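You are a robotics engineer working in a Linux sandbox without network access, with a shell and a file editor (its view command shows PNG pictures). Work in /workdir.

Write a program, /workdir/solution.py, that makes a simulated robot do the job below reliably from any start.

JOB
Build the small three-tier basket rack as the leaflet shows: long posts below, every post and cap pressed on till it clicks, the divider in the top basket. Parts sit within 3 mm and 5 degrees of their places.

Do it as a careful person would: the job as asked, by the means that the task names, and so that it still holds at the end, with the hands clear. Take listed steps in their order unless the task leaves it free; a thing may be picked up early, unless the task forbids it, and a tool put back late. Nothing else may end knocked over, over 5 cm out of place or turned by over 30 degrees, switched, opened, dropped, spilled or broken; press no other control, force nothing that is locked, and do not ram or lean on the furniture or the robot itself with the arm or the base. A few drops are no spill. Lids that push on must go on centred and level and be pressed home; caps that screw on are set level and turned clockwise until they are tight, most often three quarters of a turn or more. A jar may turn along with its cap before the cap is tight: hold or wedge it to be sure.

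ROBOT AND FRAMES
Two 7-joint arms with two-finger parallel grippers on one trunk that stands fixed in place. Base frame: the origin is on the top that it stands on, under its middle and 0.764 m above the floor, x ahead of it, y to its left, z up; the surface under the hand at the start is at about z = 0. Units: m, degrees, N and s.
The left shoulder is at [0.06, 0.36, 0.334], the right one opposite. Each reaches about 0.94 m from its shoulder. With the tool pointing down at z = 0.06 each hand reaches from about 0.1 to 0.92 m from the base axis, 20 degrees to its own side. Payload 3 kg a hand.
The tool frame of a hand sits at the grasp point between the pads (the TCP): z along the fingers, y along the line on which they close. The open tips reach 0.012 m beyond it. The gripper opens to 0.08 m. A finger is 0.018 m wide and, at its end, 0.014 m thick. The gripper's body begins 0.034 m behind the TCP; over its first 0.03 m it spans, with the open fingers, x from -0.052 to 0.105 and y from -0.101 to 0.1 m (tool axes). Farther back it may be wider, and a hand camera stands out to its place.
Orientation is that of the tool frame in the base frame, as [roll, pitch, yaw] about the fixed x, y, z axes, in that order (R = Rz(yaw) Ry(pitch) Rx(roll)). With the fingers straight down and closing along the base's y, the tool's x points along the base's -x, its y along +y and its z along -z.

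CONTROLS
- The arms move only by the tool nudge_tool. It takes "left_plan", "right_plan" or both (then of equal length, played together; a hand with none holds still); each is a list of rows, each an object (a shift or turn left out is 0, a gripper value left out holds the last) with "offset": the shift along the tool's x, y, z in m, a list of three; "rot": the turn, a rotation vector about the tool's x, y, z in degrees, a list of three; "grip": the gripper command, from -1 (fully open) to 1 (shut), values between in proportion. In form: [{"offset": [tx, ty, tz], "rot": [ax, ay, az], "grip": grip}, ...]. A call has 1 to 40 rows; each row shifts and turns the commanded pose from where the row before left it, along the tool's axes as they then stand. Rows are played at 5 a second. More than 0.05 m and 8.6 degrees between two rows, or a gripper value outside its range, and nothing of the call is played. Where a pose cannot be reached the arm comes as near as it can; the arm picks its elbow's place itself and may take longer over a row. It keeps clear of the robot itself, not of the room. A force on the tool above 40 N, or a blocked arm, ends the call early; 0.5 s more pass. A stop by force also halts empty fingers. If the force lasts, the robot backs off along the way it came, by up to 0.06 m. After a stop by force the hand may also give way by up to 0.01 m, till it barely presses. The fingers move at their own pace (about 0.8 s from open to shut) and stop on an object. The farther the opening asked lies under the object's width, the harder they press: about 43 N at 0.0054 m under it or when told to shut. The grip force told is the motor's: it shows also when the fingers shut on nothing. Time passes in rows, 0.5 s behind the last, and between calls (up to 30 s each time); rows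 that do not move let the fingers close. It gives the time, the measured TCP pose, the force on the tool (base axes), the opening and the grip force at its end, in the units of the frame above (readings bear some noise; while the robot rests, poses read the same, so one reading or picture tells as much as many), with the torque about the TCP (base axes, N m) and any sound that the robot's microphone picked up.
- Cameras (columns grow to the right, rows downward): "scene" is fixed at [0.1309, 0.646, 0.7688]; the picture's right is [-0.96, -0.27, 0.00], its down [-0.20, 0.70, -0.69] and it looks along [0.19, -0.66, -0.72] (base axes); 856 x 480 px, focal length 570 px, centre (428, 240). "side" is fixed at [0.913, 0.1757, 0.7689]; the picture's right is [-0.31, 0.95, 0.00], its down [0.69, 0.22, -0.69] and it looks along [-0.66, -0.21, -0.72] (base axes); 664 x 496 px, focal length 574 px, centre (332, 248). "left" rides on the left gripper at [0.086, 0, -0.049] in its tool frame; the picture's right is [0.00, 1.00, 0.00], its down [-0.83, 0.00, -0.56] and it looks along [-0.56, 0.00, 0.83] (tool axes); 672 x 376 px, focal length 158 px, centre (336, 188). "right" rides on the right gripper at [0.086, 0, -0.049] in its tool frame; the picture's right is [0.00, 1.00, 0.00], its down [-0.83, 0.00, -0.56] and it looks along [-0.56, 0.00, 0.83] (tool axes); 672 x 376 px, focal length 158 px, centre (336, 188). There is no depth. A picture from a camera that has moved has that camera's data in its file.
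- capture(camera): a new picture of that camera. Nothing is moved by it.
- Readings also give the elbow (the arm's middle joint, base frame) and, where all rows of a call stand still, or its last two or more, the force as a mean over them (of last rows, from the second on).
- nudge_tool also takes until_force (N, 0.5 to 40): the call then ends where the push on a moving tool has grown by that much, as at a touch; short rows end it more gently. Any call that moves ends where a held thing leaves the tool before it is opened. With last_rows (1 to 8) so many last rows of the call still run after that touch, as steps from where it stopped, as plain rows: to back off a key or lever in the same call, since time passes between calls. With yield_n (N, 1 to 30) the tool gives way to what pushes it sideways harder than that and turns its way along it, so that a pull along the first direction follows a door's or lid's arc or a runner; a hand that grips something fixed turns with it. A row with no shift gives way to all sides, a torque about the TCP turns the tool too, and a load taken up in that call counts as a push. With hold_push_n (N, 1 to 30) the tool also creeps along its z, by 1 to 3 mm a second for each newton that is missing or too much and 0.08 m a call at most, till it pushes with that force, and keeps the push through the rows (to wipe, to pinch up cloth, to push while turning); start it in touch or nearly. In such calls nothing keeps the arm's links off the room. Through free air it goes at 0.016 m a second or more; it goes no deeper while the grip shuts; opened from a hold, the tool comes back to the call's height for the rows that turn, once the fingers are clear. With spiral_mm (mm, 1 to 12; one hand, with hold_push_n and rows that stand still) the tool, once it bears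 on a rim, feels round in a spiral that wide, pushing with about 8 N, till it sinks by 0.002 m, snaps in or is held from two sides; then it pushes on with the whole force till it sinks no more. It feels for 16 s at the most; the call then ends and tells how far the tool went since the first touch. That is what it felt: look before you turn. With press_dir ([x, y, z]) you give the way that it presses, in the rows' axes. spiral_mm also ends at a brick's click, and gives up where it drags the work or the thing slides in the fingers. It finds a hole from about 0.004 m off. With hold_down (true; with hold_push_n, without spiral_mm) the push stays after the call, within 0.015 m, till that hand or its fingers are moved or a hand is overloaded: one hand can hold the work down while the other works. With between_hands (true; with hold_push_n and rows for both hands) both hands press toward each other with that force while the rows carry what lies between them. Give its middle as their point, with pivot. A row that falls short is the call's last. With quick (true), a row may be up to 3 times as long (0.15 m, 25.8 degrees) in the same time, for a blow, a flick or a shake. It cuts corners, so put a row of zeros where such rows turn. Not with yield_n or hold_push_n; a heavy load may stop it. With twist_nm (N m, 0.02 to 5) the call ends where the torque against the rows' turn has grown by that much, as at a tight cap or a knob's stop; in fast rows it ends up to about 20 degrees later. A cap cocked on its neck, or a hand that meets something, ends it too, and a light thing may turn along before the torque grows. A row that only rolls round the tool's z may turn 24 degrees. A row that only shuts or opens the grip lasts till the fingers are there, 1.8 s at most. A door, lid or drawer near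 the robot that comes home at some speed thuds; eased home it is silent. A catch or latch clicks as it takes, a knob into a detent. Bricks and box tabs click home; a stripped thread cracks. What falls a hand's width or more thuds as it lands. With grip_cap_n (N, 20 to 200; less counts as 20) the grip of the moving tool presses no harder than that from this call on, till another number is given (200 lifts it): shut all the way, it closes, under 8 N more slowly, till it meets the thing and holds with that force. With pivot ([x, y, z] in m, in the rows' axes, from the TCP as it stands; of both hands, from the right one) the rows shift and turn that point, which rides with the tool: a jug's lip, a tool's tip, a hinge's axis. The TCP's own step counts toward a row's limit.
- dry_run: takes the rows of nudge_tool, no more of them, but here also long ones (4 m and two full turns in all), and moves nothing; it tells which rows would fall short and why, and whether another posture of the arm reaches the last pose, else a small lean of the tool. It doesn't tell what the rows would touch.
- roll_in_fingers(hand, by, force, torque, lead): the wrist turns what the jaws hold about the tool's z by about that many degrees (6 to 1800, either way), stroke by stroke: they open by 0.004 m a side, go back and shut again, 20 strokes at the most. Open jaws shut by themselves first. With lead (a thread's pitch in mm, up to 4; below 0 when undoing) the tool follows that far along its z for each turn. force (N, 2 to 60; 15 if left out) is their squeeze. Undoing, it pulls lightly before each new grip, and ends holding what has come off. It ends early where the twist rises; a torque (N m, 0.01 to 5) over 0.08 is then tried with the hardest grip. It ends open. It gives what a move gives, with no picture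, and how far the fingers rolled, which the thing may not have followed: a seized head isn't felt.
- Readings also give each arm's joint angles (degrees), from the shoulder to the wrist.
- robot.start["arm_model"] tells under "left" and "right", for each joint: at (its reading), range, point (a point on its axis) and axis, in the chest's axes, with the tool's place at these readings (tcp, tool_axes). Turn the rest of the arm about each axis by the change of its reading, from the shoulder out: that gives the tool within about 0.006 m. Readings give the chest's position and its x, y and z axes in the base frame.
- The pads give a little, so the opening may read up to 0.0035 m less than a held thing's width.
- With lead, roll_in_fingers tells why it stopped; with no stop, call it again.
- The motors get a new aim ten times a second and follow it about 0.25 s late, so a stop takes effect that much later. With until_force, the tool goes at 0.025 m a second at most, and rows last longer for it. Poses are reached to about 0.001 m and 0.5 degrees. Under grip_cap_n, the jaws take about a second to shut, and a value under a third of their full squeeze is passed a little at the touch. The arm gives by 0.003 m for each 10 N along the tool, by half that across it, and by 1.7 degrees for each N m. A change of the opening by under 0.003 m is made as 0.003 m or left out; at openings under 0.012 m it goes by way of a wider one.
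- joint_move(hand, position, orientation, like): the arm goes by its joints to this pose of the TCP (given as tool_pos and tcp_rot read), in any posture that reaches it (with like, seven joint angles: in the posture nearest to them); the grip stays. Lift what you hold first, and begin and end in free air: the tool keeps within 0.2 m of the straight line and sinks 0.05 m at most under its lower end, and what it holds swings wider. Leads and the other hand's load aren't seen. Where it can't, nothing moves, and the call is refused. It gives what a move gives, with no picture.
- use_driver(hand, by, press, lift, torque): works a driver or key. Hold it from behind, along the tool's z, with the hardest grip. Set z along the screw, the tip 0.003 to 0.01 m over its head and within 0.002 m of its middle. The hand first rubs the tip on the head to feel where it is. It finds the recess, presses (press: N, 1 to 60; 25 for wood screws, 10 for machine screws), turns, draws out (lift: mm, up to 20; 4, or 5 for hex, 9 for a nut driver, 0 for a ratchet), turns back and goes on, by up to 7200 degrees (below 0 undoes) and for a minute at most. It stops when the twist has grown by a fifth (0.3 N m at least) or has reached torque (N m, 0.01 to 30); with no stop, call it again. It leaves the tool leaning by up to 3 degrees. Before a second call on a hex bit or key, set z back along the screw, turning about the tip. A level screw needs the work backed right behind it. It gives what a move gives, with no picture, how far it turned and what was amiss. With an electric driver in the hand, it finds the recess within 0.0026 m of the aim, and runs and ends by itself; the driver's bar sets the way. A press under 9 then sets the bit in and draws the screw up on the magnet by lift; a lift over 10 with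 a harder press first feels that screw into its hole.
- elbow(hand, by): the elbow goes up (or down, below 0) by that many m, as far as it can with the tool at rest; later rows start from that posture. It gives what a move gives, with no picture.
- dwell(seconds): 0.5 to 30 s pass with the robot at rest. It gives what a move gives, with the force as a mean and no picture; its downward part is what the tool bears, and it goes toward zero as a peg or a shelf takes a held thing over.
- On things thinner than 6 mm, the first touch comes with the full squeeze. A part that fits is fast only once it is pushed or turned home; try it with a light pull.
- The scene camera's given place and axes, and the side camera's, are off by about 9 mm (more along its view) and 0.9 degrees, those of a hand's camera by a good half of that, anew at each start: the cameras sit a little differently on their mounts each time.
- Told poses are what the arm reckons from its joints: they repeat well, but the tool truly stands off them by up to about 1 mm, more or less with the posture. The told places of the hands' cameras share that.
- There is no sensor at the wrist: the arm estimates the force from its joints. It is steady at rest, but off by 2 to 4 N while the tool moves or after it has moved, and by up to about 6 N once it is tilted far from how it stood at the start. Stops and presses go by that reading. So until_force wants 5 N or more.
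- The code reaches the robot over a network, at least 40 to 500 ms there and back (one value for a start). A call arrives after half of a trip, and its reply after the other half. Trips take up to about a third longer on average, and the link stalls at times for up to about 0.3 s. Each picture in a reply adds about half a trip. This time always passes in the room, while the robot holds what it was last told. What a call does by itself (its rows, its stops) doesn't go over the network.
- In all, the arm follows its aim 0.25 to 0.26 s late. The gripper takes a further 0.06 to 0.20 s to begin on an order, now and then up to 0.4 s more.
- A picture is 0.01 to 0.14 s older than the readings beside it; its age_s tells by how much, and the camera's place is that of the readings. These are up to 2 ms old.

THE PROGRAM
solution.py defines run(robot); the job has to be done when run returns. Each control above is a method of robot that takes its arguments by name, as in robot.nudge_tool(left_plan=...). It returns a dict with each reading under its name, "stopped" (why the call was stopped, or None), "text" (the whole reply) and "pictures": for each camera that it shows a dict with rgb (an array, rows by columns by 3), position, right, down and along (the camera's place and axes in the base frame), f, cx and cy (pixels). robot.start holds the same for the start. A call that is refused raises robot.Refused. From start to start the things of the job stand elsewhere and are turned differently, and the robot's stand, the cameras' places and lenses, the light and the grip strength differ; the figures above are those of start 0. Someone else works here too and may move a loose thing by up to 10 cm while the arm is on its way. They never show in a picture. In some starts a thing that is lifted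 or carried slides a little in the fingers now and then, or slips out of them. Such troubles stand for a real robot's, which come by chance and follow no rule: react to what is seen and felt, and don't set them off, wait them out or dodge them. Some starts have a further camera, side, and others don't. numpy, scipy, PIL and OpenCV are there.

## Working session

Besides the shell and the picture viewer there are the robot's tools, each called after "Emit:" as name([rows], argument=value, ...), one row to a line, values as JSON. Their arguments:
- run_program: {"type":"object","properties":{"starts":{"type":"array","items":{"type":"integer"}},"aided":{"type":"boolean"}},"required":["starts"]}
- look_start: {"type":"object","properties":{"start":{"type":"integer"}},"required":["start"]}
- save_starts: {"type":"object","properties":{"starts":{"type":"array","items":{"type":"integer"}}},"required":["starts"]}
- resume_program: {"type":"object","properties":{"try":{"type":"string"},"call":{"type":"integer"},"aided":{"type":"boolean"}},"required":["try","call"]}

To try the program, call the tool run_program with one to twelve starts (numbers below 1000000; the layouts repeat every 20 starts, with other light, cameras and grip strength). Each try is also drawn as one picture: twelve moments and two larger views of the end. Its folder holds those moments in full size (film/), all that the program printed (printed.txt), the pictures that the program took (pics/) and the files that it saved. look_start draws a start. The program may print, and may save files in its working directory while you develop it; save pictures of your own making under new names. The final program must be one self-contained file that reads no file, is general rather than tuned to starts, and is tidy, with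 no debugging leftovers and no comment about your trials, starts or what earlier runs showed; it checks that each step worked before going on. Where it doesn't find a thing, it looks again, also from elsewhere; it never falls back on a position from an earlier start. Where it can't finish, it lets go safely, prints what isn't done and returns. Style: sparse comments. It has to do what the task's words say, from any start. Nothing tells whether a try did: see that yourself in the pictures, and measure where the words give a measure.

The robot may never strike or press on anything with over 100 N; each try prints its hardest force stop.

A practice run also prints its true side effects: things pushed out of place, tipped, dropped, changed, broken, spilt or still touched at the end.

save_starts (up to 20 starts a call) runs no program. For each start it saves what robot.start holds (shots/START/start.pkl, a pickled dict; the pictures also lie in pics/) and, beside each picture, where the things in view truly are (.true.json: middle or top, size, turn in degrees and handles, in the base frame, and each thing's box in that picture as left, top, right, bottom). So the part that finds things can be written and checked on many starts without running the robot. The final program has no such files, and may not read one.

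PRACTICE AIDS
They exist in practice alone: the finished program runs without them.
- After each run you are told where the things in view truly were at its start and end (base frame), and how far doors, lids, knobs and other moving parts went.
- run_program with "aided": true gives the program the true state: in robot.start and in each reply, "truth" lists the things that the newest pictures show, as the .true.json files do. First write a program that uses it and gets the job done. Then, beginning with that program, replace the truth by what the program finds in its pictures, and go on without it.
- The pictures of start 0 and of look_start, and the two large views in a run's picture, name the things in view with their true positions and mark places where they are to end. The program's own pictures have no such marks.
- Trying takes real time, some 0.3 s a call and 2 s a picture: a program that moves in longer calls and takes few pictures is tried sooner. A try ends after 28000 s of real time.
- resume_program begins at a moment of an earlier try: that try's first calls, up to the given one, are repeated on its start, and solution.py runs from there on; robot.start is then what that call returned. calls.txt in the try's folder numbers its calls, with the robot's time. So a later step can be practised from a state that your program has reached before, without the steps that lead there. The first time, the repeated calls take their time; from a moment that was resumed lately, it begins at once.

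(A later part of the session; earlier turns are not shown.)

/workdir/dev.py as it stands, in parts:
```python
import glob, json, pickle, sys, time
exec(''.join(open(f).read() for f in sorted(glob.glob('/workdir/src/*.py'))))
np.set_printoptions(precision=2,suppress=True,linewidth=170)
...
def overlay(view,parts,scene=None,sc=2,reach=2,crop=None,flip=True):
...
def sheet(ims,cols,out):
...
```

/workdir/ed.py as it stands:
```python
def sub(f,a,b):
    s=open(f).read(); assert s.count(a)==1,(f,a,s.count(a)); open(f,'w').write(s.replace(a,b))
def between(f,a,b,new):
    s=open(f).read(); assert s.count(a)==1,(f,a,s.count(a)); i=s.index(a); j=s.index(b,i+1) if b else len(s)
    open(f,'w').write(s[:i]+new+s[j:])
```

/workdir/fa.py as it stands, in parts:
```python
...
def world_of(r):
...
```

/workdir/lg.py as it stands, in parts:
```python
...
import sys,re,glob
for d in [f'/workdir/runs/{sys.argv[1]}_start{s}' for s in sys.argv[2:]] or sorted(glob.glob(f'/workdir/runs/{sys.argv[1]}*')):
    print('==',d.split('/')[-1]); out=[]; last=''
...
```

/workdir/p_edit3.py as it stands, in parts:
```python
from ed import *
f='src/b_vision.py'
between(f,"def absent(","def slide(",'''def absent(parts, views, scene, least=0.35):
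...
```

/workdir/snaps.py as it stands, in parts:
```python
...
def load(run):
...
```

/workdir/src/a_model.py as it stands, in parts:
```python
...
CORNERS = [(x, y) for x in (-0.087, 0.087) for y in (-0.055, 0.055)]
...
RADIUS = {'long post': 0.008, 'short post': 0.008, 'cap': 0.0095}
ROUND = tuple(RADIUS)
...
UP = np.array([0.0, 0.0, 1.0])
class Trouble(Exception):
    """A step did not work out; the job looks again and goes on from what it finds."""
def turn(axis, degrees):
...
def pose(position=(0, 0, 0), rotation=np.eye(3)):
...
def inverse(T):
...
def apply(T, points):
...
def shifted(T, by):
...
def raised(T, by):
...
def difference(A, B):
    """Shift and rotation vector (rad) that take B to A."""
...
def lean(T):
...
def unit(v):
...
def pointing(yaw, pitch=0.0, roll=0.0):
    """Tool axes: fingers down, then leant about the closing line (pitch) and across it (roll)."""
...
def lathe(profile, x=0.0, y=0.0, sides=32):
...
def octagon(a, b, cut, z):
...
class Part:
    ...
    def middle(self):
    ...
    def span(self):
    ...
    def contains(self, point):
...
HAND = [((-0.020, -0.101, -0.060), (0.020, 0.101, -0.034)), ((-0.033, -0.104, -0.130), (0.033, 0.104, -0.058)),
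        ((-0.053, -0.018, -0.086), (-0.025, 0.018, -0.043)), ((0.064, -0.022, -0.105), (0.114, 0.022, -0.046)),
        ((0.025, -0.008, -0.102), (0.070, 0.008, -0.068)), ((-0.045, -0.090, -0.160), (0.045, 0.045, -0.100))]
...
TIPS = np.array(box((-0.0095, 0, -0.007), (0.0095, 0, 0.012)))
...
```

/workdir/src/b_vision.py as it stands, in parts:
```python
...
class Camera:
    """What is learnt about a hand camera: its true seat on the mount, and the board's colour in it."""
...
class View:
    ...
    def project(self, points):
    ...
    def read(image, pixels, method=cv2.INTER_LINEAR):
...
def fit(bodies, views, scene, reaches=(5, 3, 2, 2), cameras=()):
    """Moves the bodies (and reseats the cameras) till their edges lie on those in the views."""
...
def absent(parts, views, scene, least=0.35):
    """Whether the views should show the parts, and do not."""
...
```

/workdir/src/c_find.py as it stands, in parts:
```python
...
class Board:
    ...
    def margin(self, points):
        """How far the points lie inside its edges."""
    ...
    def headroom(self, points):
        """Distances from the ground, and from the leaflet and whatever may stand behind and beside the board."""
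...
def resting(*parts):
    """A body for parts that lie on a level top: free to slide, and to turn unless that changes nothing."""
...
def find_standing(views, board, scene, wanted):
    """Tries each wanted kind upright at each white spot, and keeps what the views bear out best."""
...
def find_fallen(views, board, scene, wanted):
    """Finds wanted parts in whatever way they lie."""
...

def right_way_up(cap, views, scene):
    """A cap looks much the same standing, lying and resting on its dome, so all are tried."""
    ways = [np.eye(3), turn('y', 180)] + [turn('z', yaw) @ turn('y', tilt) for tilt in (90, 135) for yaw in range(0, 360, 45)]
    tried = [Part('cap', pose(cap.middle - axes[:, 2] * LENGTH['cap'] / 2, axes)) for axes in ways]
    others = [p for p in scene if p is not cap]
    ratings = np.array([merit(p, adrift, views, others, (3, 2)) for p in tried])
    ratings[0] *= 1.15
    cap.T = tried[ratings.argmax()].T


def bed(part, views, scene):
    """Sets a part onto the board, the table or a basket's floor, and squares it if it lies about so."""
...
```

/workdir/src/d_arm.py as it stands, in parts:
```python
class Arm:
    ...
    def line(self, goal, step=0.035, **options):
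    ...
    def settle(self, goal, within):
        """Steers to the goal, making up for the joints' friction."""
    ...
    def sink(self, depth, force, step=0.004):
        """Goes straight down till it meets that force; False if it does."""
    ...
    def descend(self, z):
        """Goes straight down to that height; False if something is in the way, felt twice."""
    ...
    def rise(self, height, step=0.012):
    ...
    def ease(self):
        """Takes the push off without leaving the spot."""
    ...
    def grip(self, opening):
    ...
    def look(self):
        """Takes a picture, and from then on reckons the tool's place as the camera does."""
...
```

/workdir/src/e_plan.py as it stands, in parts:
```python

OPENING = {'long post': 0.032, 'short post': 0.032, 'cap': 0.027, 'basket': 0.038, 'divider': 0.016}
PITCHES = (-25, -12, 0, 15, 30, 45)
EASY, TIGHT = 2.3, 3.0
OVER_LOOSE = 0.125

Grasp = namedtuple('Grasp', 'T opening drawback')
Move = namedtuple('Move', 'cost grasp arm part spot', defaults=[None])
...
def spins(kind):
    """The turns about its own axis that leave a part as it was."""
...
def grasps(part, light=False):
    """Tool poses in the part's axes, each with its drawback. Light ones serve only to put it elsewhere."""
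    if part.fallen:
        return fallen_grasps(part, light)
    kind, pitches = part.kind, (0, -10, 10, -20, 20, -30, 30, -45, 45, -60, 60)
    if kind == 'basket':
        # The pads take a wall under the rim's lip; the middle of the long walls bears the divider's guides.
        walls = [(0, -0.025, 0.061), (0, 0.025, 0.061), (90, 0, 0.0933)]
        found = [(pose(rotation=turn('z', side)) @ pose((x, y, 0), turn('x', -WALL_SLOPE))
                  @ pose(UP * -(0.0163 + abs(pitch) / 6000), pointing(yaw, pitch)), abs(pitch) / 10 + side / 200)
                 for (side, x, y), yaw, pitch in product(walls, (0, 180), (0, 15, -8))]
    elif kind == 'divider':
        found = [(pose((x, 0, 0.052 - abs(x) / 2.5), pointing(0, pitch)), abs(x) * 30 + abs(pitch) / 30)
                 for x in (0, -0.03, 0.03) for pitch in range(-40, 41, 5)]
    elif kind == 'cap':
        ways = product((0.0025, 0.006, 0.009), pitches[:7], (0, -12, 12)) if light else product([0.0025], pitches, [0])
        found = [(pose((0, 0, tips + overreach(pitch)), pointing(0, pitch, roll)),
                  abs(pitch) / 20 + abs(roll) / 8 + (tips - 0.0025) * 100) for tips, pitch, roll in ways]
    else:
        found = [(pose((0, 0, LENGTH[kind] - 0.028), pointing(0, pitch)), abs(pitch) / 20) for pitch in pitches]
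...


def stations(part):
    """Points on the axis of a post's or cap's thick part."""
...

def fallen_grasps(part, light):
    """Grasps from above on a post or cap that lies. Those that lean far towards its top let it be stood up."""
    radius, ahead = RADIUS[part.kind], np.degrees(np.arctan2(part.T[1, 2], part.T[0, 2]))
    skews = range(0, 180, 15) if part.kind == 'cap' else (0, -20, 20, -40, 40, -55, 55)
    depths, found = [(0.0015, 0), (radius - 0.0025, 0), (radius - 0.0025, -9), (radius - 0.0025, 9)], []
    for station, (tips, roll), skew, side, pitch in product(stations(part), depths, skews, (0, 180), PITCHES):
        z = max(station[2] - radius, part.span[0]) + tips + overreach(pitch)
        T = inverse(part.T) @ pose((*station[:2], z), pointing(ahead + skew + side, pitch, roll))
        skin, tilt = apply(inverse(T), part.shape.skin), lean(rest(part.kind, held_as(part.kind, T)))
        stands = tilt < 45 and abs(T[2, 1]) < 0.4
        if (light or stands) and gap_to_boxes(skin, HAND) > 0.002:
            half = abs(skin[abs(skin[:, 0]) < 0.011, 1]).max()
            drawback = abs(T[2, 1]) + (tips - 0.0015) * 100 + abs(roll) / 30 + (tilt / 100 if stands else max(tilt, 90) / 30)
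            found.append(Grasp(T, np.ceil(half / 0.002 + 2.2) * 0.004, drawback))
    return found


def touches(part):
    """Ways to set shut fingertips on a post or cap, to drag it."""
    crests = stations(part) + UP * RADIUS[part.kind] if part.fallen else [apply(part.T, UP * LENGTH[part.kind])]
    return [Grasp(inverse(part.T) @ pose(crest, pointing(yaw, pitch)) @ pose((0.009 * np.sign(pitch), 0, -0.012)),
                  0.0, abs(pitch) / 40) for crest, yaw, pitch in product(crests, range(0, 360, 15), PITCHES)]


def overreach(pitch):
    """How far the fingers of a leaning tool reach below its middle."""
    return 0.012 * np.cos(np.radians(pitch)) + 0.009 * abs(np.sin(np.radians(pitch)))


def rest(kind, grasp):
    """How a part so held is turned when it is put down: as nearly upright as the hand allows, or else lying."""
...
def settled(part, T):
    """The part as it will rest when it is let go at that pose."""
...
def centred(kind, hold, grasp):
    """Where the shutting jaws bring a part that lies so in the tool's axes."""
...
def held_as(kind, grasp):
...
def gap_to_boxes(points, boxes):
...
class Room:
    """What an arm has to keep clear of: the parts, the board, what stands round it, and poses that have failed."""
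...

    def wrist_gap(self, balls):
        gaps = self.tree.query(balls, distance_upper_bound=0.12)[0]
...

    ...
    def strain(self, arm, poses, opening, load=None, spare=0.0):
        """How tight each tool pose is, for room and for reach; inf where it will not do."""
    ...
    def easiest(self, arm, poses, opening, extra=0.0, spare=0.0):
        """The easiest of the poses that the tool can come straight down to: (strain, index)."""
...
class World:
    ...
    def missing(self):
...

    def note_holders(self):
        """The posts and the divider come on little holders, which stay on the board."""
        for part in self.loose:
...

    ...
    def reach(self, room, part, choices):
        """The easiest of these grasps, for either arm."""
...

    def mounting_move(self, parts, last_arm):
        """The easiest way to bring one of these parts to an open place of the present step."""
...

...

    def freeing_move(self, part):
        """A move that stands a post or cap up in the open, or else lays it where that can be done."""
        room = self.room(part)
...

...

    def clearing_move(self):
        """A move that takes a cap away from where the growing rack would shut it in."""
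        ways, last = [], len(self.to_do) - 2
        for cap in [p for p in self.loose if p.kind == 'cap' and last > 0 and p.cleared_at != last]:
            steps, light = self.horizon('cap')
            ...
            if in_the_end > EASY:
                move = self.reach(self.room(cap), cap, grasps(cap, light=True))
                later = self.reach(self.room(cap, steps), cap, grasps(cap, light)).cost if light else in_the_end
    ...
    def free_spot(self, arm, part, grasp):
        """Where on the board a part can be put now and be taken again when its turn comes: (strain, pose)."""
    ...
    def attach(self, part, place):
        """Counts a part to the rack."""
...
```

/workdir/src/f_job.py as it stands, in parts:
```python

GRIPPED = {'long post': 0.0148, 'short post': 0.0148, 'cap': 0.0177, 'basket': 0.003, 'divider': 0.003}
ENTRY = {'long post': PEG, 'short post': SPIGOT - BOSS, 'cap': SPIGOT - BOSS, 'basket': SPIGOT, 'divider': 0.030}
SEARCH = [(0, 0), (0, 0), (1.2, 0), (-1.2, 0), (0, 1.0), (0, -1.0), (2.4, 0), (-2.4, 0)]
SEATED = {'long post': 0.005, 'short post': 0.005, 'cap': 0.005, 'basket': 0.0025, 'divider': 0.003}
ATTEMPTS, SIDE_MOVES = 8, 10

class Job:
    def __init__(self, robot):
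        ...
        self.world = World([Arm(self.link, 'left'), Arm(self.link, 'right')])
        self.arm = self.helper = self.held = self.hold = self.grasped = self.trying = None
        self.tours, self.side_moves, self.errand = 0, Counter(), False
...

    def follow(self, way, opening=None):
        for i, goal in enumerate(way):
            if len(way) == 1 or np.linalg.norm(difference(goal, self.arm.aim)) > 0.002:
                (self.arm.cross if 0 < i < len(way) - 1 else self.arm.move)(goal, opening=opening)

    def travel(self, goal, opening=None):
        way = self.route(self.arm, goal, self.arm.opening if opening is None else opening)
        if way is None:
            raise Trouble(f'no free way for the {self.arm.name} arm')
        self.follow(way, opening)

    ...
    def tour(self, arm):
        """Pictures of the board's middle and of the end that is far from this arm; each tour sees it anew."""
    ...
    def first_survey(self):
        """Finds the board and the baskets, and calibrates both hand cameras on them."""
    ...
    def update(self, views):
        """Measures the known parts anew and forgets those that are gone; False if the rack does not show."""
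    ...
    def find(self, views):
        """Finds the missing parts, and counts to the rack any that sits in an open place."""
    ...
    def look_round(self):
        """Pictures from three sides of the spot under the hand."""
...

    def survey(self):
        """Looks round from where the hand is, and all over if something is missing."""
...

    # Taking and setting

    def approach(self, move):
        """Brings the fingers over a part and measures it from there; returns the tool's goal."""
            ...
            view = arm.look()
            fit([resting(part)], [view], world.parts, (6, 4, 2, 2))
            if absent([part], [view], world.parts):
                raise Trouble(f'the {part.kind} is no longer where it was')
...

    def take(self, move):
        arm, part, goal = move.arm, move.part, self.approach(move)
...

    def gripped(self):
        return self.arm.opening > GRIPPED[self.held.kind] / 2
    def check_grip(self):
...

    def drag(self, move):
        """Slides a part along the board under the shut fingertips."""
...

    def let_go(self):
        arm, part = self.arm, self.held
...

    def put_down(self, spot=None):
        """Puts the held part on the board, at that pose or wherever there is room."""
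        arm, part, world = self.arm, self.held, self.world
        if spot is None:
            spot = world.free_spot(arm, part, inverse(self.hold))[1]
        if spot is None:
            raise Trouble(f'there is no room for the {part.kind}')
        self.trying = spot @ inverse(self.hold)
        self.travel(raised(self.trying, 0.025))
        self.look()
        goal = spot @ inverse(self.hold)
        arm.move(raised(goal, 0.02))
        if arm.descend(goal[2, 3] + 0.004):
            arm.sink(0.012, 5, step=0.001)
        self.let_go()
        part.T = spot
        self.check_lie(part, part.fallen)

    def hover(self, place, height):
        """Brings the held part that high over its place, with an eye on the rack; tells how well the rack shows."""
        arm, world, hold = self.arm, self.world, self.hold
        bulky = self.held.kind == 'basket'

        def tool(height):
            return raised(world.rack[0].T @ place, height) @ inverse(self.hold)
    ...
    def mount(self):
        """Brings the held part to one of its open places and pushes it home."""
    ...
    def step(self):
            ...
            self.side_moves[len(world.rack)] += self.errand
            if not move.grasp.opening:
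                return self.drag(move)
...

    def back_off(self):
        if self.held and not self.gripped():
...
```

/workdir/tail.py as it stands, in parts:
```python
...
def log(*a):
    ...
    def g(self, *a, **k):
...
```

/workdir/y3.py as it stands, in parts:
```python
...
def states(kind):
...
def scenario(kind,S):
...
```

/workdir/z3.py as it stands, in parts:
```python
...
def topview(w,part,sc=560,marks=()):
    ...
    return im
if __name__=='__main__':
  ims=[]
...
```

```bash
cd /workdir; cat > /tmp/e5.py <<'EOF'
import sys; sys.path.insert(0,'/workdir')
from ed import *
a,b,c,d,f,j=('/workdir/src/'+n+'.py' for n in ('a_model','b_vision','c_find','d_arm','e_plan','f_job'))
sub(f,"'basket': 0.038, 'divider': 0.016}","'basket': 0.038, 'footed basket': 0.038, 'divider': 0.016}")
sub(f,"EASY, TIGHT = 2.3, 3.0\n","EASY, TIGHT, LYING = 2.3, 3.0, 3.0\n")
sub(f,"    if kind == 'basket':\n        # The pads","    if part.shape.pink:\n        # The pads")
between(f,"def fallen_grasps(","def overreach(",'''def fallen_grasps(part, light):
    """Grasps from above on a post or cap that lies. Those that lean far towards its top let it be stood up."""
    radius, ahead = RADIUS[part.kind], np.degrees(np.arctan2(part.T[1, 2], part.T[0, 2]))
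    skews = range(0, 180, 15) if part.kind == 'cap' else (0, -20, 20, -40, 40, -55, 55)
    depths, found = [(0.0015, 0), (radius - 0.0025, 0), (radius - 0.0025, -9), (radius - 0.0025, 9)], []
    for station, (tips, roll), skew, side, pitch in product(stations(part), depths, skews, (0, 180), PITCHES):
        z = max(station[2] - radius, part.span[0]) + tips + overreach(pitch)
        T = inverse(part.T) @ pose((*station[:2], z), pointing(ahead + skew + side, pitch, roll))
        skin, held = apply(inverse(T), part.shape.skin), held_as(part.kind, T)
        tilt, square = lean(rest(part.kind, held)), abs(T[2, 1]) < (0.3 if part.kind == 'cap' else 0.65)
        sets = square and held[2, 2] < 0.3 and apply(held, TIPS)[:, 2].min() > 0.0012
        if (light or sets or square and tilt < 45) and gap_to_boxes(skin, HAND) > 0.002:
            half = abs(skin[abs(skin[:, 0]) < 0.011, 1]).max()
            drawback = abs(T[2, 1]) + (tips - 0.0015) * 100 + abs(roll) / 30 + tilt / 50
            if tilt > 45 or not square:
                drawback += LYING + 0.6 * held[2, 2] + 5 * held[2, 3] + 0.4 * (held[2, 0] < 0) + (not sets)
            found.append(Grasp(T, np.ceil(half / 0.002 + 2.2) * 0.004, drawback))
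    return found


def touches(part):
    """Ways to set the shut fingertips flat on a post or cap."""
    crests = [(*p[:2], part.span[1] + 0.012) for p in stations(part)]
    return [Grasp(inverse(part.T) @ pose(crest, pointing(yaw)), 0.0, 20 * np.linalg.norm((crest - part.middle)[:2]))
            for crest, yaw in product(crests, range(0, 360, 15))]


''')
sub(f,'''    def wrist_gap(self''','''    def roofs(self, part):
        """Whether something is in the way of lifting the part straight up."""
        skin = apply(part.T, part.shape.skin)
        return any(self.tree.query(skin + UP * z, distance_upper_bound=0.003)[0].min() < 0.003 for z in np.arange(0.016, 0.2, 0.004))

    def wrist_gap(self''')
sub(f,'''    def note_holders(self):''','''    def group(self, part):
        return self.rack if part in self.rack else [part]

    def note_holders(self):''')
between(f,"    def freeing_move(self","    def clearing_move(",'''    def rescuing_move(self, part):
        """The most direct way to get a post or cap to stand in the open, or onto the rack."""
        room = self.room(part)
        if not room.roofs(part):
            moves = self.takes(room, part, [g for g in grasps(part) if g.drawback < LYING])
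            move = self.with_spot(moves) or self.mounting_move([part])
            if move or moves:
                return move
            moves = self.takes(room, part, grasps(part, light=True))
            if moves:
                return self.with_spot(moves)
        return self.shifting_move(part) or self.rolling_move(room, part)

    def takes(self, room, part, choices):
        """The easiest of these grasps for each arm and each sense of its lean."""
        moves = [self.take(room, arm, part, [g for g in choices if (g.T[2, 0] > 0) == sense])
                 for arm, sense in product(self.arms, (True, False))]
        return sorted((m for m in moves if np.isfinite(m.cost)), key=lambda m: m.cost)

    def with_spot(self, moves):
        """The first of the moves for which there is a place to put the part."""
        moves = (m._replace(spot=self.free_spot(m.arm, m.part, m.grasp.T)[1]) for m in moves)
        return next((m for m in moves if m.spot is not None), None)

    def slides(self, group):
        """The shifts by which a basket, with all that is on it, can slide along the board."""
        others = Room(self.board, [p for p in self.parts if p not in group], self.holders)
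        skin, found = np.vstack([apply(p.T, p.shape.skin) for p in group]), []
        foot = apply(group[0].T, octagon(0.0857, 0.0537, 0.027, 0))

        def gaps(shift):
            return np.array([others.tree.query(skin + shift, distance_upper_bound=0.02)[0].min(),
                             self.board.margin(foot + shift).min(), self.board.headroom(skin + shift)[1].min()])

        least = np.minimum(gaps(0.0) - 0.0005, (0.005, 0.0, 0.015))
        for way in [turn('z', yaw)[:, 0] for yaw in range(0, 360, 20)]:
            for n in range(1, 19):
                if (gaps(way * 0.005 * n) < least).any():
                    break
                found += [way * 0.005 * n] * (n % 3 == 0 and n > 3)
        return found

    def shifting_move(self, part):
        """A move that slides a loose basket or the rack away, to let a hand get at the part."""
        choices, ways = grasps(part, light=True), []
        for group in [[p] for p in self.loose if p.shape.pink and p is not part] + [self.rack]:
            others = [p for p in self.parts if p not in group and p is not part]

            def cost(moved):
                room = Room(self.board, others + moved, self.holders)
                return np.inf if room.roofs(part) else self.reach(room, part, choices).cost

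            if not any(p.contains(q.middle) for p in group for q in self.loose if q is not p) and np.isfinite(cost([])):
                away = unit(group[0].middle - part.middle)
                for shift in sorted(self.slides(group), key=lambda s: 0.4 * np.linalg.norm(s) - min(s @ away, 0.05))[:10]:
                    moved = [Part(p.kind, shifted(p.T, shift)) for p in group]
                    ways.append((cost(moved) + 20 * np.linalg.norm(shift), [p for p in group if p.shape.pink][-1], shift))
        for _, basket, shift in sorted((w for w in ways if np.isfinite(w[0])), key=lambda w: w[0]):
            group = self.group(basket)
            moved = [Part(p.kind, shifted(p.T, shift)) for p in group if p is not basket]
            after = Room(self.board, [p for p in self.parts if p not in group] + moved, self.holders)
            choices = [g._replace(T=spin @ g.T) for g in grasps(basket) for spin in spins(basket.kind)]
            move = self.sliding_move(self.room(basket), after, basket, choices, shift)
            if move:
                return move
        return None

    def rolling_move(self, room, part):
        """A move that rolls a post or cap under the fingertips, towards the middle of what it lies on."""
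        way = next((p.middle for p in self.parts if p.contains(part.middle)), self.board.T[:3, 3]) - part.middle
        axis = unit(part.T[:3, 2] * (1, 1, 0)) * (80 < lean(part.T) < 100)
        return self.sliding_move(room, room, part, touches(part), 0.03 * unit((way - axis * (axis @ way)) * (1, 1, 0)))

    def sliding_move(self, room, after, part, choices, shift):
        """The easiest of these holds that has room both before and after the shift."""
        poses, opening, moves = np.array([part.T @ g.T for g in choices]), choices[0].opening, []
        for arm in self.arms:
            extra = after.strain(arm, pose(shift) @ poses, opening) + [g.drawback for g in choices]
            cost, i = room.easiest(arm, poses, opening, extra)
            moves.append(Move(cost, choices[i], arm, part, shifted(part.T, shift)))
        return min((m for m in moves if np.isfinite(m.cost)), key=lambda m: m.cost, default=None)

''')
sub(f,"def mounting_move(self, parts, last_arm):","def mounting_move(self, parts, last_arm=None):")
sub(f,"move = self.reach(self.room(cap), cap, grasps(cap, light=True))","move = self.reach(self.room(cap), cap, grasps(cap, light=True))")
sub(f,"for cap in [p for p in self.loose if p.kind == 'cap' and last > 0 and p.cleared_at != last]:",
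      "for cap in [p for p in self.loose if p.kind == 'cap' and not p.fallen and last > 0 and p.cleared_at != last]:")

# job
sub(j,"'basket': 0.003, 'divider': 0.003}\nENTRY","'basket': 0.003, 'footed basket': 0.003,\n           'divider': 0.003}\nENTRY")
sub(j,"ATTEMPTS, SIDE_MOVES = 8, 10","ATTEMPTS, SIDE_MOVES = 10, 12")
sub(j,"self.arm = self.helper = self.held = self.hold = self.grasped = self.trying = None","self.arm = self.helper = self.held = self.hold = self.grasped = self.spot = self.trying = None")
between(j,"    def follow(","    def travel(",'''    def follow(self, way, opening=None):
        arm = self.arm
        for i, goal in enumerate(way):
            if 0 < i == len(way) - 1 and self.world.missing() and goal[2, 3] < arm.aim[2, 3] - 0.01:
                if not arm.descend(goal[2, 3]):
                    raise Trouble('the hand met something on its way down')
            elif len(way) == 1 or np.linalg.norm(difference(goal, arm.aim)) > 0.002:
                (arm.cross if 0 < i < len(way) - 1 else arm.move)(goal, opening=opening)

''')
between(j,"    def survey(self):","    # Taking and setting",'''    def survey(self, unsure=None):
        """Looks round from where the hand is, and all over if something is missing."""
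        world = self.world
        if not world.rack:
            return self.first_survey()
        views = self.look_round()
        if unsure:
            world.loose.remove(unsure)
        rack_shows = self.update(views)
        if rack_shows and world.missing():
            self.find(views)
        if (not rack_shows or world.missing()) and not self.held:
            views += [view for arm in sorted(world.arms, key=lambda a: a is not self.arm) for view in self.tour(arm)]
            self.update(views)
            self.find(views)
            if not self.update(views):
                raise Trouble('the rack is not to be found')

''')
sub(j,'''            fit([resting(part)], [view], world.parts, (6, 4, 2, 2))
            if absent([part], [view], world.parts):''','''            fit([resting(*world.group(part))], [view], world.parts, (6, 4, 2, 2))
            if absent(world.group(part), [view], world.parts):''')
between(j,"    def take(self, move):","    def gripped(",'''    def seize(self, move):
        """Shuts the fingers on a part; returns its pose in the tool's axes."""
        arm, part, goal = move.arm, move.part, self.approach(move)
        arm.settle(raised(goal, arm.T[2, 3] - goal[2, 3] - 0.008), 0.0008)
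        if not arm.descend(goal[2, 3] + arm.aim[2, 3] - arm.T[2, 3]):
            raise Trouble(f'the fingers met something at the {part.kind}')
        arm.settle(goal, 0.0008)
        arm.grip(0)
        excess = arm.opening - GRIPPED[part.kind]
        if not -min(0.003, GRIPPED[part.kind] / 2) < excess < (0.01 if self.errand and part.fallen else 0.002):
            arm.grip(move.grasp.opening)
            raise Trouble(f'the fingers did not shut on the {part.kind} as they should')
        return centred(part.kind, inverse(arm.T) @ part.T, move.grasp.T)

    def take(self, move):
        part, fallen = move.part, move.part.fallen
        self.hold = self.grasped = self.seize(move)
        self.held, self.spot, part.sightings = part, move.spot if self.errand else part.T, []
        move.arm.rise(0.03)
        self.check_grip()
        if fallen:
            self.look()

''')
between(j,"    def drag(self, move):","    def let_go(",'''    def shift(self, move):
        """Slides a basket, with all that is built onto it, along the board."""
        arm, basket, by = move.arm, move.part, (move.spot - move.part.T)[:3, 3]
        self.seize(move)
        start = arm.T
        try:
            arm.line(shifted(raised(arm.aim, 0.001), by), step=0.005, until_force=14)
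            arm.ease()
        finally:
            for part in self.world.group(basket):
                part.T = shifted(part.T, (arm.T - start)[:3, 3] * (1, 1, 0))
            arm.grip(move.grasp.opening)
        arm.rise(0.05)
        self.survey()

    def roll(self, move):
        """Rolls a part a little way under the shut fingertips."""
        arm, part, by = move.arm, move.part, (move.spot - move.part.T)[:3, 3]
        arm.settle(raised(self.approach(move), 0.005), 0.001)
        if not arm.sink(0.01, 5, step=0.001):
            arm.line(shifted(arm.aim, by), step=0.003, until_force=12)
        arm.rise(0.035)
        self.survey(unsure=part)

''')
between(j,"    def put_down(","    def hover(",'''    def put_down(self, spot=None):
        """Puts the held part on the board: at that pose, or wherever there is room, or where it was meant to go."""
        arm, part, world = self.arm, self.held, self.world
        if spot is None:
            spot = world.free_spot(arm, part, inverse(self.hold))[1]
        if spot is None:
            spot = self.spot
        self.trying = spot @ inverse(self.hold)
        self.travel(raised(self.trying, 0.025))
        self.look()
        goal, steady = spot @ inverse(self.hold), lean(spot) < 1 and self.hold[2, 2] < -0.8
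        arm.move(raised(goal, 0.02))
        if arm.descend(goal[2, 3] + 0.004):
            arm.sink(0.012, 5, step=0.001)
        self.let_go()
        part.T = settled(part, spot).T
        if not steady:
            return self.survey(unsure=part)
        views = [arm.look()]
        fit([resting(part)], views, world.parts, (6, 4, 2, 2))
        if absent([part], views, world.parts):
            raise Trouble(f'the {part.kind} does not rest where it was left')

''')
between(j,"            if not move.grasp.opening:","    def back_off(",'''            if self.errand and move.part.shape.pink:
                return self.shift(move)
            if not move.grasp.opening:
                return self.roll(move)
            fallen = move.part.fallen
            self.take(move)
            if self.errand:
                return self.put_down(None if fallen else move.spot)
        self.mount()

    def choose(self):
        """The next move: strays are seen to and caps cleared away before the rack grows round them."""
        world, (kind, slots) = self.world, self.world.to_do[0]
        aside = self.side_moves[len(world.rack)] < SIDE_MOVES
        strays = world.strays()
        wanted = [p for p in world.loose if p.kind == kind and p not in strays]
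        last_resort = world.rescuing_move if kind in ROUND else world.shifting_move
        move = (aside and next(filter(None, map(world.rescuing_move, strays)), None)
                or aside and len(slots) == len(CORNERS) and world.clearing_move()
                or world.mounting_move(wanted, self.arm)
                or aside and next(filter(None, map(last_resort, wanted)), None))
        if not move:
            raise Trouble(f'no {kind} is within reach')
        return move

''')
EOF
python3 /tmp/e5.py; cat > z2.py <<'EOF'
from z3 import *
import time
def chain(w,part):
    out=[]; t=time.time(); T=lambda: [f'({time.time()-t:.0f}s)']
    for n in range(24):
        kind=w.to_do[0][0]; m=None
        if not part.fallen: return True,out+T()
        m=w.rescuing_move(part)
        if not m:
            if kind!=part.kind:
                while w.to_do[0][1]:
                    o=[p for p in w.loose if p.kind==kind]; w.attach(min(o,key=lambda p:abs(p.middle[1]-0.3)),w.to_do[0][1][0])
                w.to_do.pop(0); out.append('|'); continue
            o=[p for p in w.loose if p is not part and p.kind==kind]
            if not o: return False,out+T()
            out.append('.'); w.attach(min(o,key=lambda p:np.linalg.norm(p.middle-w.rack[0].middle)),w.to_do[0][1][0]); continue
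        tag=f"{m.arm.name[0]}{m.cost:.1f}p{np.degrees(np.arcsin((m.part.T@m.grasp.T)[2,0])):.0f}"
        if m.spot is None:
            h=held_as(part.kind,m.grasp.T); return True,out+[f'mount{np.degrees(np.arctan2(h[2,0],-h[2,2])):.0f}'+tag]+T()
        by=(m.spot-m.part.T)[:3,3]
        if m.part is not part:
            out.append(f"shift-{'rack' if m.part in w.rack else 'basket'}{(by[:2]*1000).round()}"+tag)
            for p in w.group(m.part): p.T=shifted(p.T,by)
        elif not m.grasp.opening: out.append('roll'+tag); part.T=shifted(part.T,by/2)
        else:
            out.append(f"{'stand%.0f'%lean(m.spot) if lean(m.spot)<45 else 'lay'}"+tag); m.part.T=settled(part,m.spot).T
    return False,out
if __name__=='__main__':
  ims=[]
  for kind in sys.argv[3:]:
    kind=kind.replace('_',' '); S=list(states(kind)); res=[]
    for n in range(int(sys.argv[2])):
        w,part=scenario(kind,S); w.to_do=[(k,list(T)) for k,T in w.to_do]; at=(part.middle*1000).round(); n0=len(w.rack); ok,out=chain(w,part); res.append(ok)
        print(kind,n0,at,ok,' '.join(out),flush=True)
        if not ok: ims.append(topview(w,part,420)); sheet(list(ims),4,f'v/z2_{sys.argv[3]}.png')
    print(kind,np.mean(res))
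EOF
export OMP_NUM_THREADS=1 OPENBLAS_NUM_THREADS=1; (timeout 570 python3 z2.py 1 20 cap short_post > z2a.txt 2>&1 &) ; timeout 570 python3 z2.py 2 14 long_post > z2b.txt 2>&1; sleep 2; cat z2a.txt z2b.txt
```

```text
cap 12 [385. 106.  18.] True shift-rack[-56. -21.]l0.2p-0 layl7.5p45 stand30l1.6p30 (39s)
cap 14 [ 398. -104.   18.] True stand20l1.0p45 (1s)
cap 6 [498.   6.  18.] True stand30r8.0p-0 (2s)
cap 13 [265. 224.  18.] True mount105r8.7p15 (4s)
cap 11 [455. 166.  18.] True layr9.7p30 stand30l1.8p30 (8s)
cap 12 [424. 202.  18.] True stand20l1.2p-25 (2s)
cap 1 [480.  42.  18.] True layl10.7p0 | stand30r3.1p-12 (18s)
cap 6 [489. 139.  18.] True layl9.0p-12 stand30r1.7p-12 (6s)
cap 13 [409. 275.  18.] True stand20l1.3p-25 (2s)
cap 11 [444. 278.  18.] True stand30l1.7p-12 (2s)
cap 6 [407. 264.  18.] True stand30l2.2p30 (2s)
cap 13 [204.  16.  18.] True shift-rack[10. 59.]r0.3p-0 layl7.1p45 stand20l1.5p45 (39s)
cap 6 [428. 149.  18.] True stand30l1.4p-12 (1s)
cap 11 [379. 221.  18.] True stand20r2.4p45 (1s)
cap 14 [ 445. -150.   18.] True stand30r2.0p-12 (1s)
cap 1 [464. -25.  18.] True layr9.4p15 | layr7.3p15 stand30r2.0p-12 (19s)
cap 12 [476. 140.  18.] True layl10.2p15 stand30l1.4p-12 (6s)
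cap 13 [419. 190.  18.] True mount-88l10.3p0 (1s)
cap 12 [374. 245.  18.] True stand30l4.0p-12 (1s)
cap 14 [439. 191.  18.] True stand20l1.2p45 (1s)
cap 1.0
short post 8 [ 222. -223.   17.] True stand0l5.1p-25 (2s)
short post 7 [371. -99.  17.] False . . (2s)
short post 6 [ 304. -175.   17.] True . shift-rack[38. 65.]l0.2p-0 stand0r3.1p45 (29s)
short post 7 [ 186. -100.   17.] True mount102l10.0p15 (4s)
short post 9 [208. 163.  17.] True shift-rack[ 13. -74.]r1.3p0 mount105r8.3p15 (31s)
short post 6 [ 212. -137.   17.] True mount105l9.7p15 (2s)
short post 9 [ 222. -118.   17.] True layl7.9p45 stand0l1.2p-25 (7s)
short post 8 [ 195. -145.   17.] True mount105l12.3p15 (2s)
short post 9 [226. -46.  17.] True shift-rack[15. 26.]r1.2p0 stand0l1.5p45 (25s)
short post 6 [ 298. -165.   17.] True mount-90l11.4p0 (2s)
short post 6 [403.  87.  17.] True shift-rack[-45.   0.]r0.1p-0 stand0r0.5p45 (18s)
short post 6 [ 355. -141.   17.] True mount78l9.3p-12 (2s)
long post 1 [300. 181.  17.] False . . . (5s)
long post 3 [176.  41.  17.] True shift-rack[  5. -30.]l2.2p-0 stand0r1.8p45 (24s)
long post 3 [207. 156.  17.] True layr7.6p15 mount62r5.6p-25 (24s)
long post 2 [182. 277.  17.] True shift-rack[  8. -44.]l0.2p-0 . layr7.9p-12 stand0l3.0p-25 (52s)
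long post 3 [271. 271.  17.] True . layr6.3p30 stand0r1.6p-25 (14s)
long post 2 [288. 263.  17.] True shift-rack[-13. -74.]l0.2p-0 layr8.1p30 stand0l3.3p-25 (36s)
long post 4 [130.  68.  17.] True shift-rack[ 42. -15.]l2.1p0 mount-45l10.2p45 (38s)
long post 2 [283. 193.  17.] True mount-90r12.7p0 (2s)
long post 1 [318.  73.  17.] True shift-rack[-56. -21.]l0.0p0 layl7.7p0 stand0l1.9p-25 (19s)
long post 4 [304. 281.  17.] True shift-basket[ 28. -10.]r0.1p0 stand0r2.9p-25 (17s)
long post 4 [271. 263.  17.] True stand0r2.8p-25 (1s)
long post 3 [359. 150.  17.] True shift-rack[-57. -48.]r0.6p-0 mount90r11.4p0 (32s)
long post 2 [303. 214.  17.] True shift-rack[  5. -30.]l0.1p-1 mount-60r10.7p30 (16s)
long post 2 [149. 119.  17.] True mount-60r9.6p30 (3s)
long post 0.9285714285714286
```

```bash
cd /workdir; cat > z8.py <<'EOF'
from z3 import *
kind=sys.argv[2].replace('_',' '); S=list(states(kind))
for k,n in zip(sys.argv[4::2],sys.argv[5::2]):
    S0=list(states(k))
    for i in range(int(n)): scenario(k,S0)
for i in range(int(sys.argv[3])+1): w,part=scenario(kind,S)
print(part.middle*1000); room=w.room(part); print('roofs',room.roofs(part))
print([(m.arm.name,round(m.cost,1)) for m in w.takes(room,part,[g for g in grasps(part) if g.drawback<LYING])],[(m.arm.name,round(m.cost,1)) for m in w.takes(room,part,grasps(part,True))])
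for group in [[p] for p in w.loose if p.shape.pink]+[w.rack]:
    others=[p for p in w.parts if p not in group and p is not part]; R=Room(w.board,others,w.holders)
    print(group[0].kind,R.roofs(part),w.reach(R,part,grasps(part,True)).cost,len(w.slides(group)))
cv2.imwrite('v/z8.png',topview(w,part,900))
EOF
python3 z8.py 2 long_post 0; python3 z8.py 1 short_post 1 cap 20
```

```text
[300.27 180.57  17.  ]
roofs True
[] []
basket True inf 49
basket True 6.677376699895172 29
footed basket True 1.4739387305017935 29
[371.49 -98.77  17.  ]
roofs True
[] []
basket True 7.559880735746776 22
footed basket True 1.8433385297705882 32
```

```bash
cd /workdir; cat > /tmp/e6.py <<'EOF'
import sys; sys.path.insert(0,'/workdir')
from ed import *
a,b,c,d,f,j=('/workdir/src/'+n+'.py' for n in ('a_model','b_vision','c_find','d_arm','e_plan','f_job'))
between(f,"    def roofs(","    def wrist_gap(",'''    def roofs(self, part):
        """What share of the part meets something if it is lifted straight up."""
        lifted = apply(part.T, part.shape.skin) + np.arange(0.016, 0.2, 0.004)[:, None, None] * UP
        return (self.tree.query(lifted, distance_upper_bound=0.003)[0] < 0.003).any(0).mean()

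''')
between(f,"        choices, ways = grasps(part, light=True), []","        for _, basket, shift in",'''        choices, ways = grasps(part, light=True), []

        def cost(without, moved=()):
            room = Room(self.board, [p for p in self.parts if p not in without and p is not part] + list(moved), self.holders)
            return self.reach(room, part, choices).cost + 10 * np.sqrt(room.roofs(part))

        enough = cost([]) - 1
        for group in [[p] for p in self.loose if p.shape.pink and p is not part] + [self.rack]:
            if cost(group) < enough and not any(p.contains(q.middle) for p in group for q in self.loose if q is not p):
                away = unit(group[0].middle - part.middle)
                for shift in sorted(self.slides(group), key=lambda s: 0.4 * np.linalg.norm(s) - min(s @ away, 0.05))[:10]:
                    after = cost(group, [Part(p.kind, shifted(p.T, shift)) for p in group])
                    if after < enough:
                        ways.append((after + 20 * np.linalg.norm(shift), [p for p in group if p.shape.pink][-1], shift))
''')
sub(f,"for _, basket, shift in sorted((w for w in ways if np.isfinite(w[0])), key=lambda w: w[0]):","for _, basket, shift in sorted(ways, key=lambda w: w[0]):")
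EOF
python3 /tmp/e6.py; export OMP_NUM_THREADS=1 OPENBLAS_NUM_THREADS=1; (timeout 400 python3 z2.py 2 1 long_post > z2a.txt 2>&1; timeout 300 python3 z2.py 5 12 long_post >> z2a.txt 2>&1 &) ; cat > y6.py <<'EOF'
from snaps import *
for run,ns in (('022_start0',range(150,200)),('022_start8',range(140,200))):
    R=load(run); seen={}
    for r in R:
        if r['n'] in ns and r['truth'] and r['n'] not in seen: seen[r['n']]=r
    print(run,sorted(seen))
    for n,r in seen.items():
        for t in r['truth']:
            if t['name']=='post cap' and t.get('tilt',0)>20: print(n,r['tag'],t['centre'],t.get('yaw'),t.get('tilt'))
EOF
python3 y6.py; cat y2.py; ls runs/022_start0/pics | head -5; cat runs/022_start0/pics/$(ls runs/022_start0/pics | grep json | tail -1)
```

```text
022_start0 [151, 162, 173, 186]
151 update [0.485, 0.026, 0.02] -146.0 159
162 recheck trouble [0.485, 0.026, 0.02] -146.0 159
173 update [0.485, 0.026, 0.02] -146.0 159
186 recheck trouble [0.485, 0.026, 0.02] -146.0 159
022_start8 [154, 165, 170, 186]
154 check_lie trouble [0.453, 0.038, 0.02] -11.0 128
165 update [0.453, 0.038, 0.02] -11.0 128
170 recheck [0.453, 0.038, 0.02] -11.0 128
186 check_lie trouble [0.453, 0.048, 0.02] -13.0 180
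from snaps2 import *
run=sys.argv[1]; R=load(run); ims=[]
for n in map(int,sys.argv[2:]):
    r=[r for r in R if r['n']==n][0]; v=view_of(run,r); P=parts_of(r)
    ims.append(overlay(v,P,P,sc=1))
sheet(ims,2,'v/y2.png')
000_left.json
000_left.png
000_right.json
000_right.png
000_scene.json
{"position": [0.3905, 0.1985, 0.2281], "right": [0.4963, -0.8682, 0.0037], "down": [-0.7203, -0.4093, 0.5601], "along": [-0.4847, -0.2806, -0.8284], "f": 158.4, "cx": 336.0, "cy": 188.0, "age_s": 0.045}
```

```bash
cd /workdir; cat > y7.py <<'EOF'
from fa import *
import re
def views_in(run,lo,hi,R):
    out=[]; L=open(f'runs/{run}/log.txt').read()
    looks=[(int(m[1]),m[2]) for m in re.finditer(r'#(\d+) look (\w+)',L)]
    files=sorted((f for f in glob.glob(f'runs/{run}/pics/*.json') if '000_' not in f and 'true' not in f),key=lambda f:int(os.path.basename(f).split('_')[0]))
    assert len(files)==len(looks),(len(files),len(looks))
    for (n,h),f in zip(looks,files):
        if lo<=n<=hi:
            r=[r for r in R if r['n']>=n][0]; a=[a for a in r['arms'] if a['name']==h][0]
            c=Camera(); vars(c).update(a['camera']); d=json.load(open(f)); d['rgb']=np.array(Image.open(f[:-4]+'png').convert('RGB'))
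            w=float(re.findall(r'#%d t\d+ .* w([\d.]+)'%(n-1),L)[0])/1000
            v=View(d,c,w); v.n=n; out.append(v)
    return out
def tilt(p): return f"{(p.middle*1000).round()} lean {lean(p.T):.0f} toward {np.degrees(np.arctan2(p.T[1,2],p.T[0,2])):.0f}"
if __name__=='__main__':
  ims=[]
  for run,lo,hi,close,n in (('022_start0',140,151,162,151),('022_start0',163,173,186,173),('022_start8',146,154,170,154),('022_start8',155,165,170,165),('022_start8',176,186,None,186)):
    R=load(run); r=[r for r in R if r['n']==n][-1]; w=world_of(r)
    t=[t for t in r['truth'] if t['name']=='post cap' and t.get('tilt',0)>20][0]
    w.loose=[p for p in w.loose if np.linalg.norm(p.middle-t['centre'])>0.05 or p.kind!='cap' or (lean(p.T)<20 and np.linalg.norm(p.middle-t['centre'])>0.015)]
    V=views_in(run,lo,hi,R); print(run,[v.n for v in V],'true',t['centre'],t['yaw'],t['tilt'],w.missing())
    f=find_standing(V,w.board,w.parts,['cap']) or find_fallen(V,w.board,w.parts,['cap'])
    if not f: print('  not found'); continue
    p=f[0]; print('  found',tilt(p)); right_way_up(p,V,w.parts); print('  turned',tilt(p)); bed(p,V,w.parts); print('  bedded',tilt(p))
    if close:
        C=views_in(run,close,close,R); right_way_up(p,C+V[:3],w.parts); bed(p,C+V,w.parts); print('  close',tilt(p)); V=V+C
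    ims+=[overlay(v,[p],w.parts+[p],sc=6,crop=(p.middle,22)) for v in V[-4:]]+[np.zeros((10,10,3),np.uint8)]*(4-len(V[-4:]))
  sheet(ims,4,'v/y7.png')
EOF
python3 y7.py; cat z2a.txt
```

```text
022_start0 [143, 146, 151] true [0.485, 0.026, 0.02] -146.0 159 ['cap']
  found [488.  28.  21.] lean 0 toward -49
  turned [485.  27.  22.] lean 152 toward -137
  bedded [485.  27.  21.] lean 152 toward -136
  close [485.  27.  21.] lean 155 toward -134
022_start0 [167, 170, 173] true [0.485, 0.026, 0.02] -146.0 159 ['cap']
  found [487.  29.  26.] lean 17 toward 48
  turned [485.  28.  21.] lean 153 toward -136
  bedded [485.  28.  21.] lean 153 toward -135
  close [486.  28.  19.] lean 165 toward -124
022_start8 [148, 151, 154] true [0.453, 0.038, 0.02] -11.0 128 ['cap']
  found [452.  39.  21.] lean 123 toward 89
  turned [452.  39.  20.] lean 131 toward 87
  bedded [453.  39.  20.] lean 131 toward 87
  close [452.  39.  20.] lean 126 toward 88
022_start8 [159, 162, 165] true [0.453, 0.038, 0.02] -11.0 128 ['cap']
  found [453.  38.  21.] lean 0 toward 166
  turned [452.  39.  20.] lean 130 toward 87
  bedded [453.  39.  20.] lean 130 toward 86
  close [452.  39.  20.] lean 127 toward 87
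022_start8 [178, 181, 186] true [0.453, 0.048, 0.02] -13.0 180 ['cap']
  found [453.  49.  21.] lean 176 toward 121
  turned [453.  49.  27.] lean 1 toward -65
  bedded [453.  49.  27.] lean 1 toward -65
long post 1 [300. 181.  17.] True shift-basket[42. 15.]r1.0p0 shift-rack[ -8. -44.]r0.0p-0 layr6.8p15 stand0r2.6p-25 (67s)
long post 1.0
short post 9 [224. -78.  17.] True shift-rack[ 8. 44.]r1.5p0 layl7.1p30 stand0r1.5p45 (36s)
short post 9 [225. 171.  17.] True shift-rack[ 10. -59.]r1.2p0 mount105r8.2p15 (26s)
short post 8 [ 304. -308.   17.] True stand0l2.1p-25 (3s)
short post 8 [ 209. -204.   17.] True layl8.0p0 stand0r1.9p45 (7s)
short post 9 [265. -91.  17.] True layl8.5p-25 stand0r1.7p45 (7s)
short post 9 [281. 137.  17.] True shift-rack[-46. -39.]l1.8p0 stand0l1.0p45 (17s)
short post 6 [167. -98.  17.] True mount-75r9.5p15 (6s)
short post 0.95
```

View /workdir/v/y7.png

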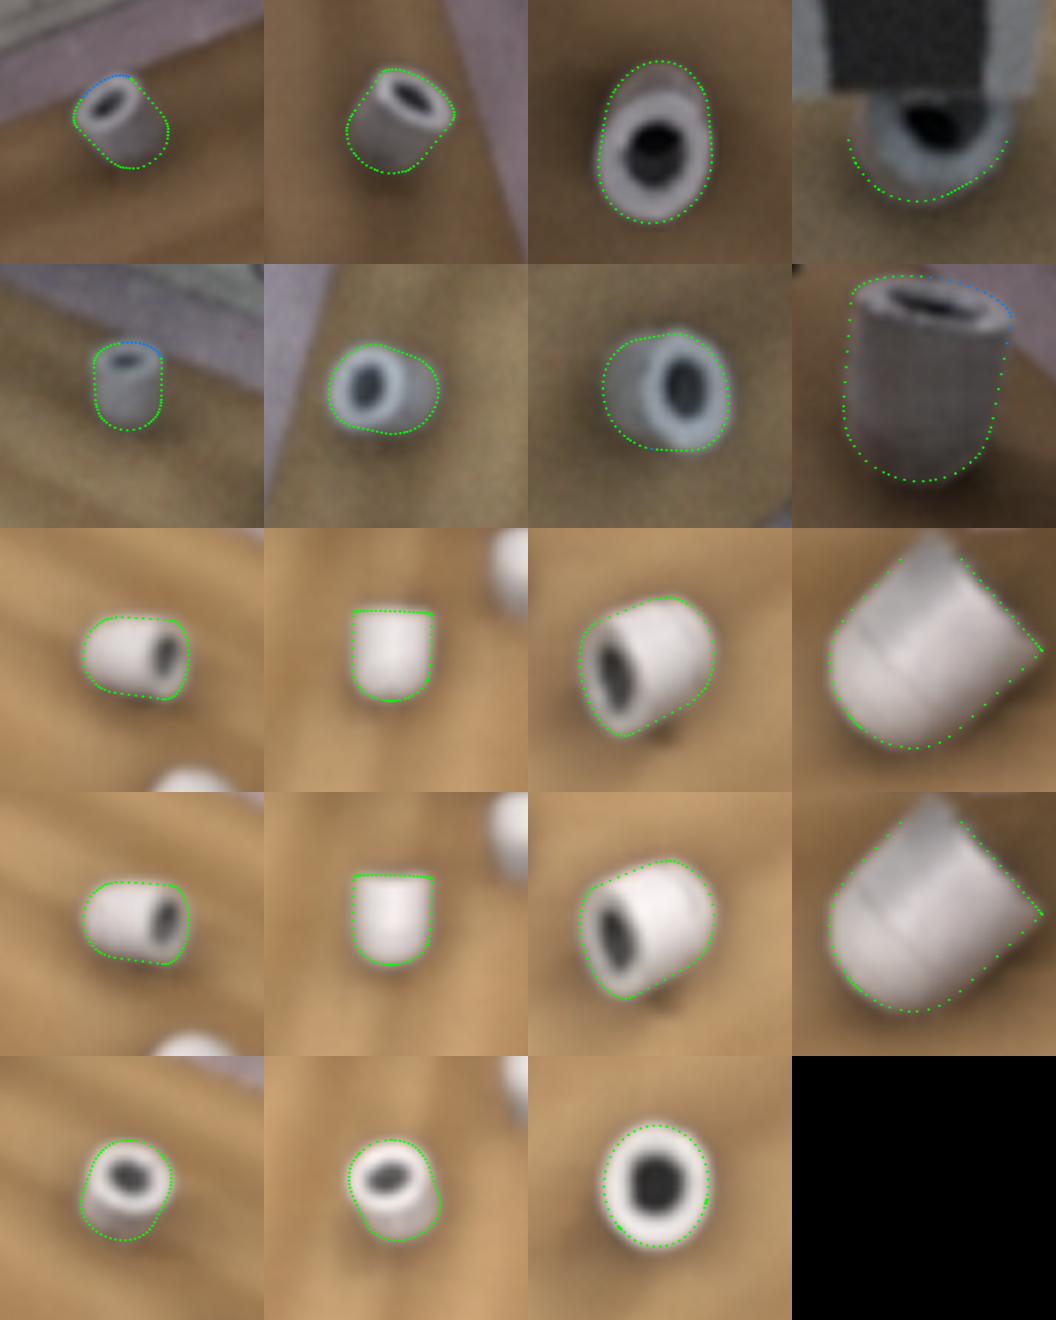

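```bash
cd /workdir; cat > /tmp/e7.py <<'EOF'
import sys; sys.path.insert(0,'/workdir')
from ed import *
a,b,c,d,f,j=('/workdir/src/'+n+'.py' for n in ('a_model','b_vision','c_find','d_arm','e_plan','f_job'))
sub(c,"def right_way_up(",'''def hole(cap, view):
    """How plainly the view shows the hole in a cap's foot; below 0 if it should and does not."""
    if unit(cap.T[:3, 3] - view.T[:3, 3]) @ cap.T[:3, 2] < 0.3:
        return 0.0
    pixels = view.project(apply(cap.T, [[(0, 0, 0)] + lathe([(0.0075, 0)], sides=8)]))[0]
    light = np.log(view.read(view.rgb, pixels)[0].mean(1) + 10)
    return np.clip(np.median(light[1:]) - light[0], 0, 0.6) - 0.2


def right_way_up(''')
sub(c,'''    ratings[0] *= 1.15
''','''    ratings += [12 * sum(hole(p, view) for view in views) for p in tried]
    ratings[0] *= 1.1
''')
EOF
python3 /tmp/e7.py; python3 y7.py; cat z2a.txt | tr -d '\0' | tail -14
```

```text
022_start0 [143, 146, 151] true [0.485, 0.026, 0.02] -146.0 159 ['cap']
  found [488.  28.  21.] lean 0 toward -49
  turned [485.  27.  22.] lean 152 toward -137
  bedded [485.  27.  21.] lean 152 toward -136
  close [485.  27.  21.] lean 155 toward -134
022_start0 [167, 170, 173] true [0.485, 0.026, 0.02] -146.0 159 ['cap']
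  found [487.  29.  26.] lean 17 toward 48
  turned [485.  28.  21.] lean 153 toward -136
  bedded [485.  28.  21.] lean 153 toward -135
  close [486.  28.  19.] lean 165 toward -124
022_start8 [148, 151, 154] true [0.453, 0.038, 0.02] -11.0 128 ['cap']
  found [452.  39.  21.] lean 123 toward 89
  turned [452.  39.  20.] lean 131 toward 87
  bedded [453.  39.  20.] lean 131 toward 87
  close [452.  39.  20.] lean 126 toward 88
022_start8 [159, 162, 165] true [0.453, 0.038, 0.02] -11.0 128 ['cap']
  found [453.  38.  21.] lean 0 toward 166
  turned [452.  39.  20.] lean 130 toward 87
  bedded [453.  39.  20.] lean 130 toward 86
  close [452.  39.  20.] lean 127 toward 87
022_start8 [178, 181, 186] true [0.453, 0.048, 0.02] -13.0 180 ['cap']
  found [453.  49.  21.] lean 176 toward 121
  turned [453.  49.  21.] lean 179 toward 135
  bedded [453.  49.  20.] lean 179 toward 135
long post 1 [300. 181.  17.] True shift-basket[42. 15.]r1.0p0 shift-rack[ -8. -44.]r0.0p-0 layr6.8p15 stand0r2.6p-25 (67s)
long post 1.0
short post 9 [224. -78.  17.] True shift-rack[ 8. 44.]r1.5p0 layl7.1p30 stand0r1.5p45 (36s)
short post 9 [225. 171.  17.] True shift-rack[ 10. -59.]r1.2p0 mount105r8.2p15 (26s)
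short post 8 [ 304. -308.   17.] True stand0l2.1p-25 (3s)
short post 8 [ 209. -204.   17.] True layl8.0p0 stand0r1.9p45 (7s)
short post 9 [265. -91.  17.] True layl8.5p-25 stand0r1.7p45 (7s)
short post 9 [281. 137.  17.] True shift-rack[-46. -39.]l1.8p0 stand0l1.0p45 (17s)
short post 6 [167. -98.  17.] True mount-75r9.5p15 (6s)
short post 0.95
long post 1 [202.  83.  17.] True shift-rack[  5. -30.]r0.0p0 layr7.7p0 stand0r3.1p-25 (41s)
long post 4 [227. 206.  17.] False (10s)
```

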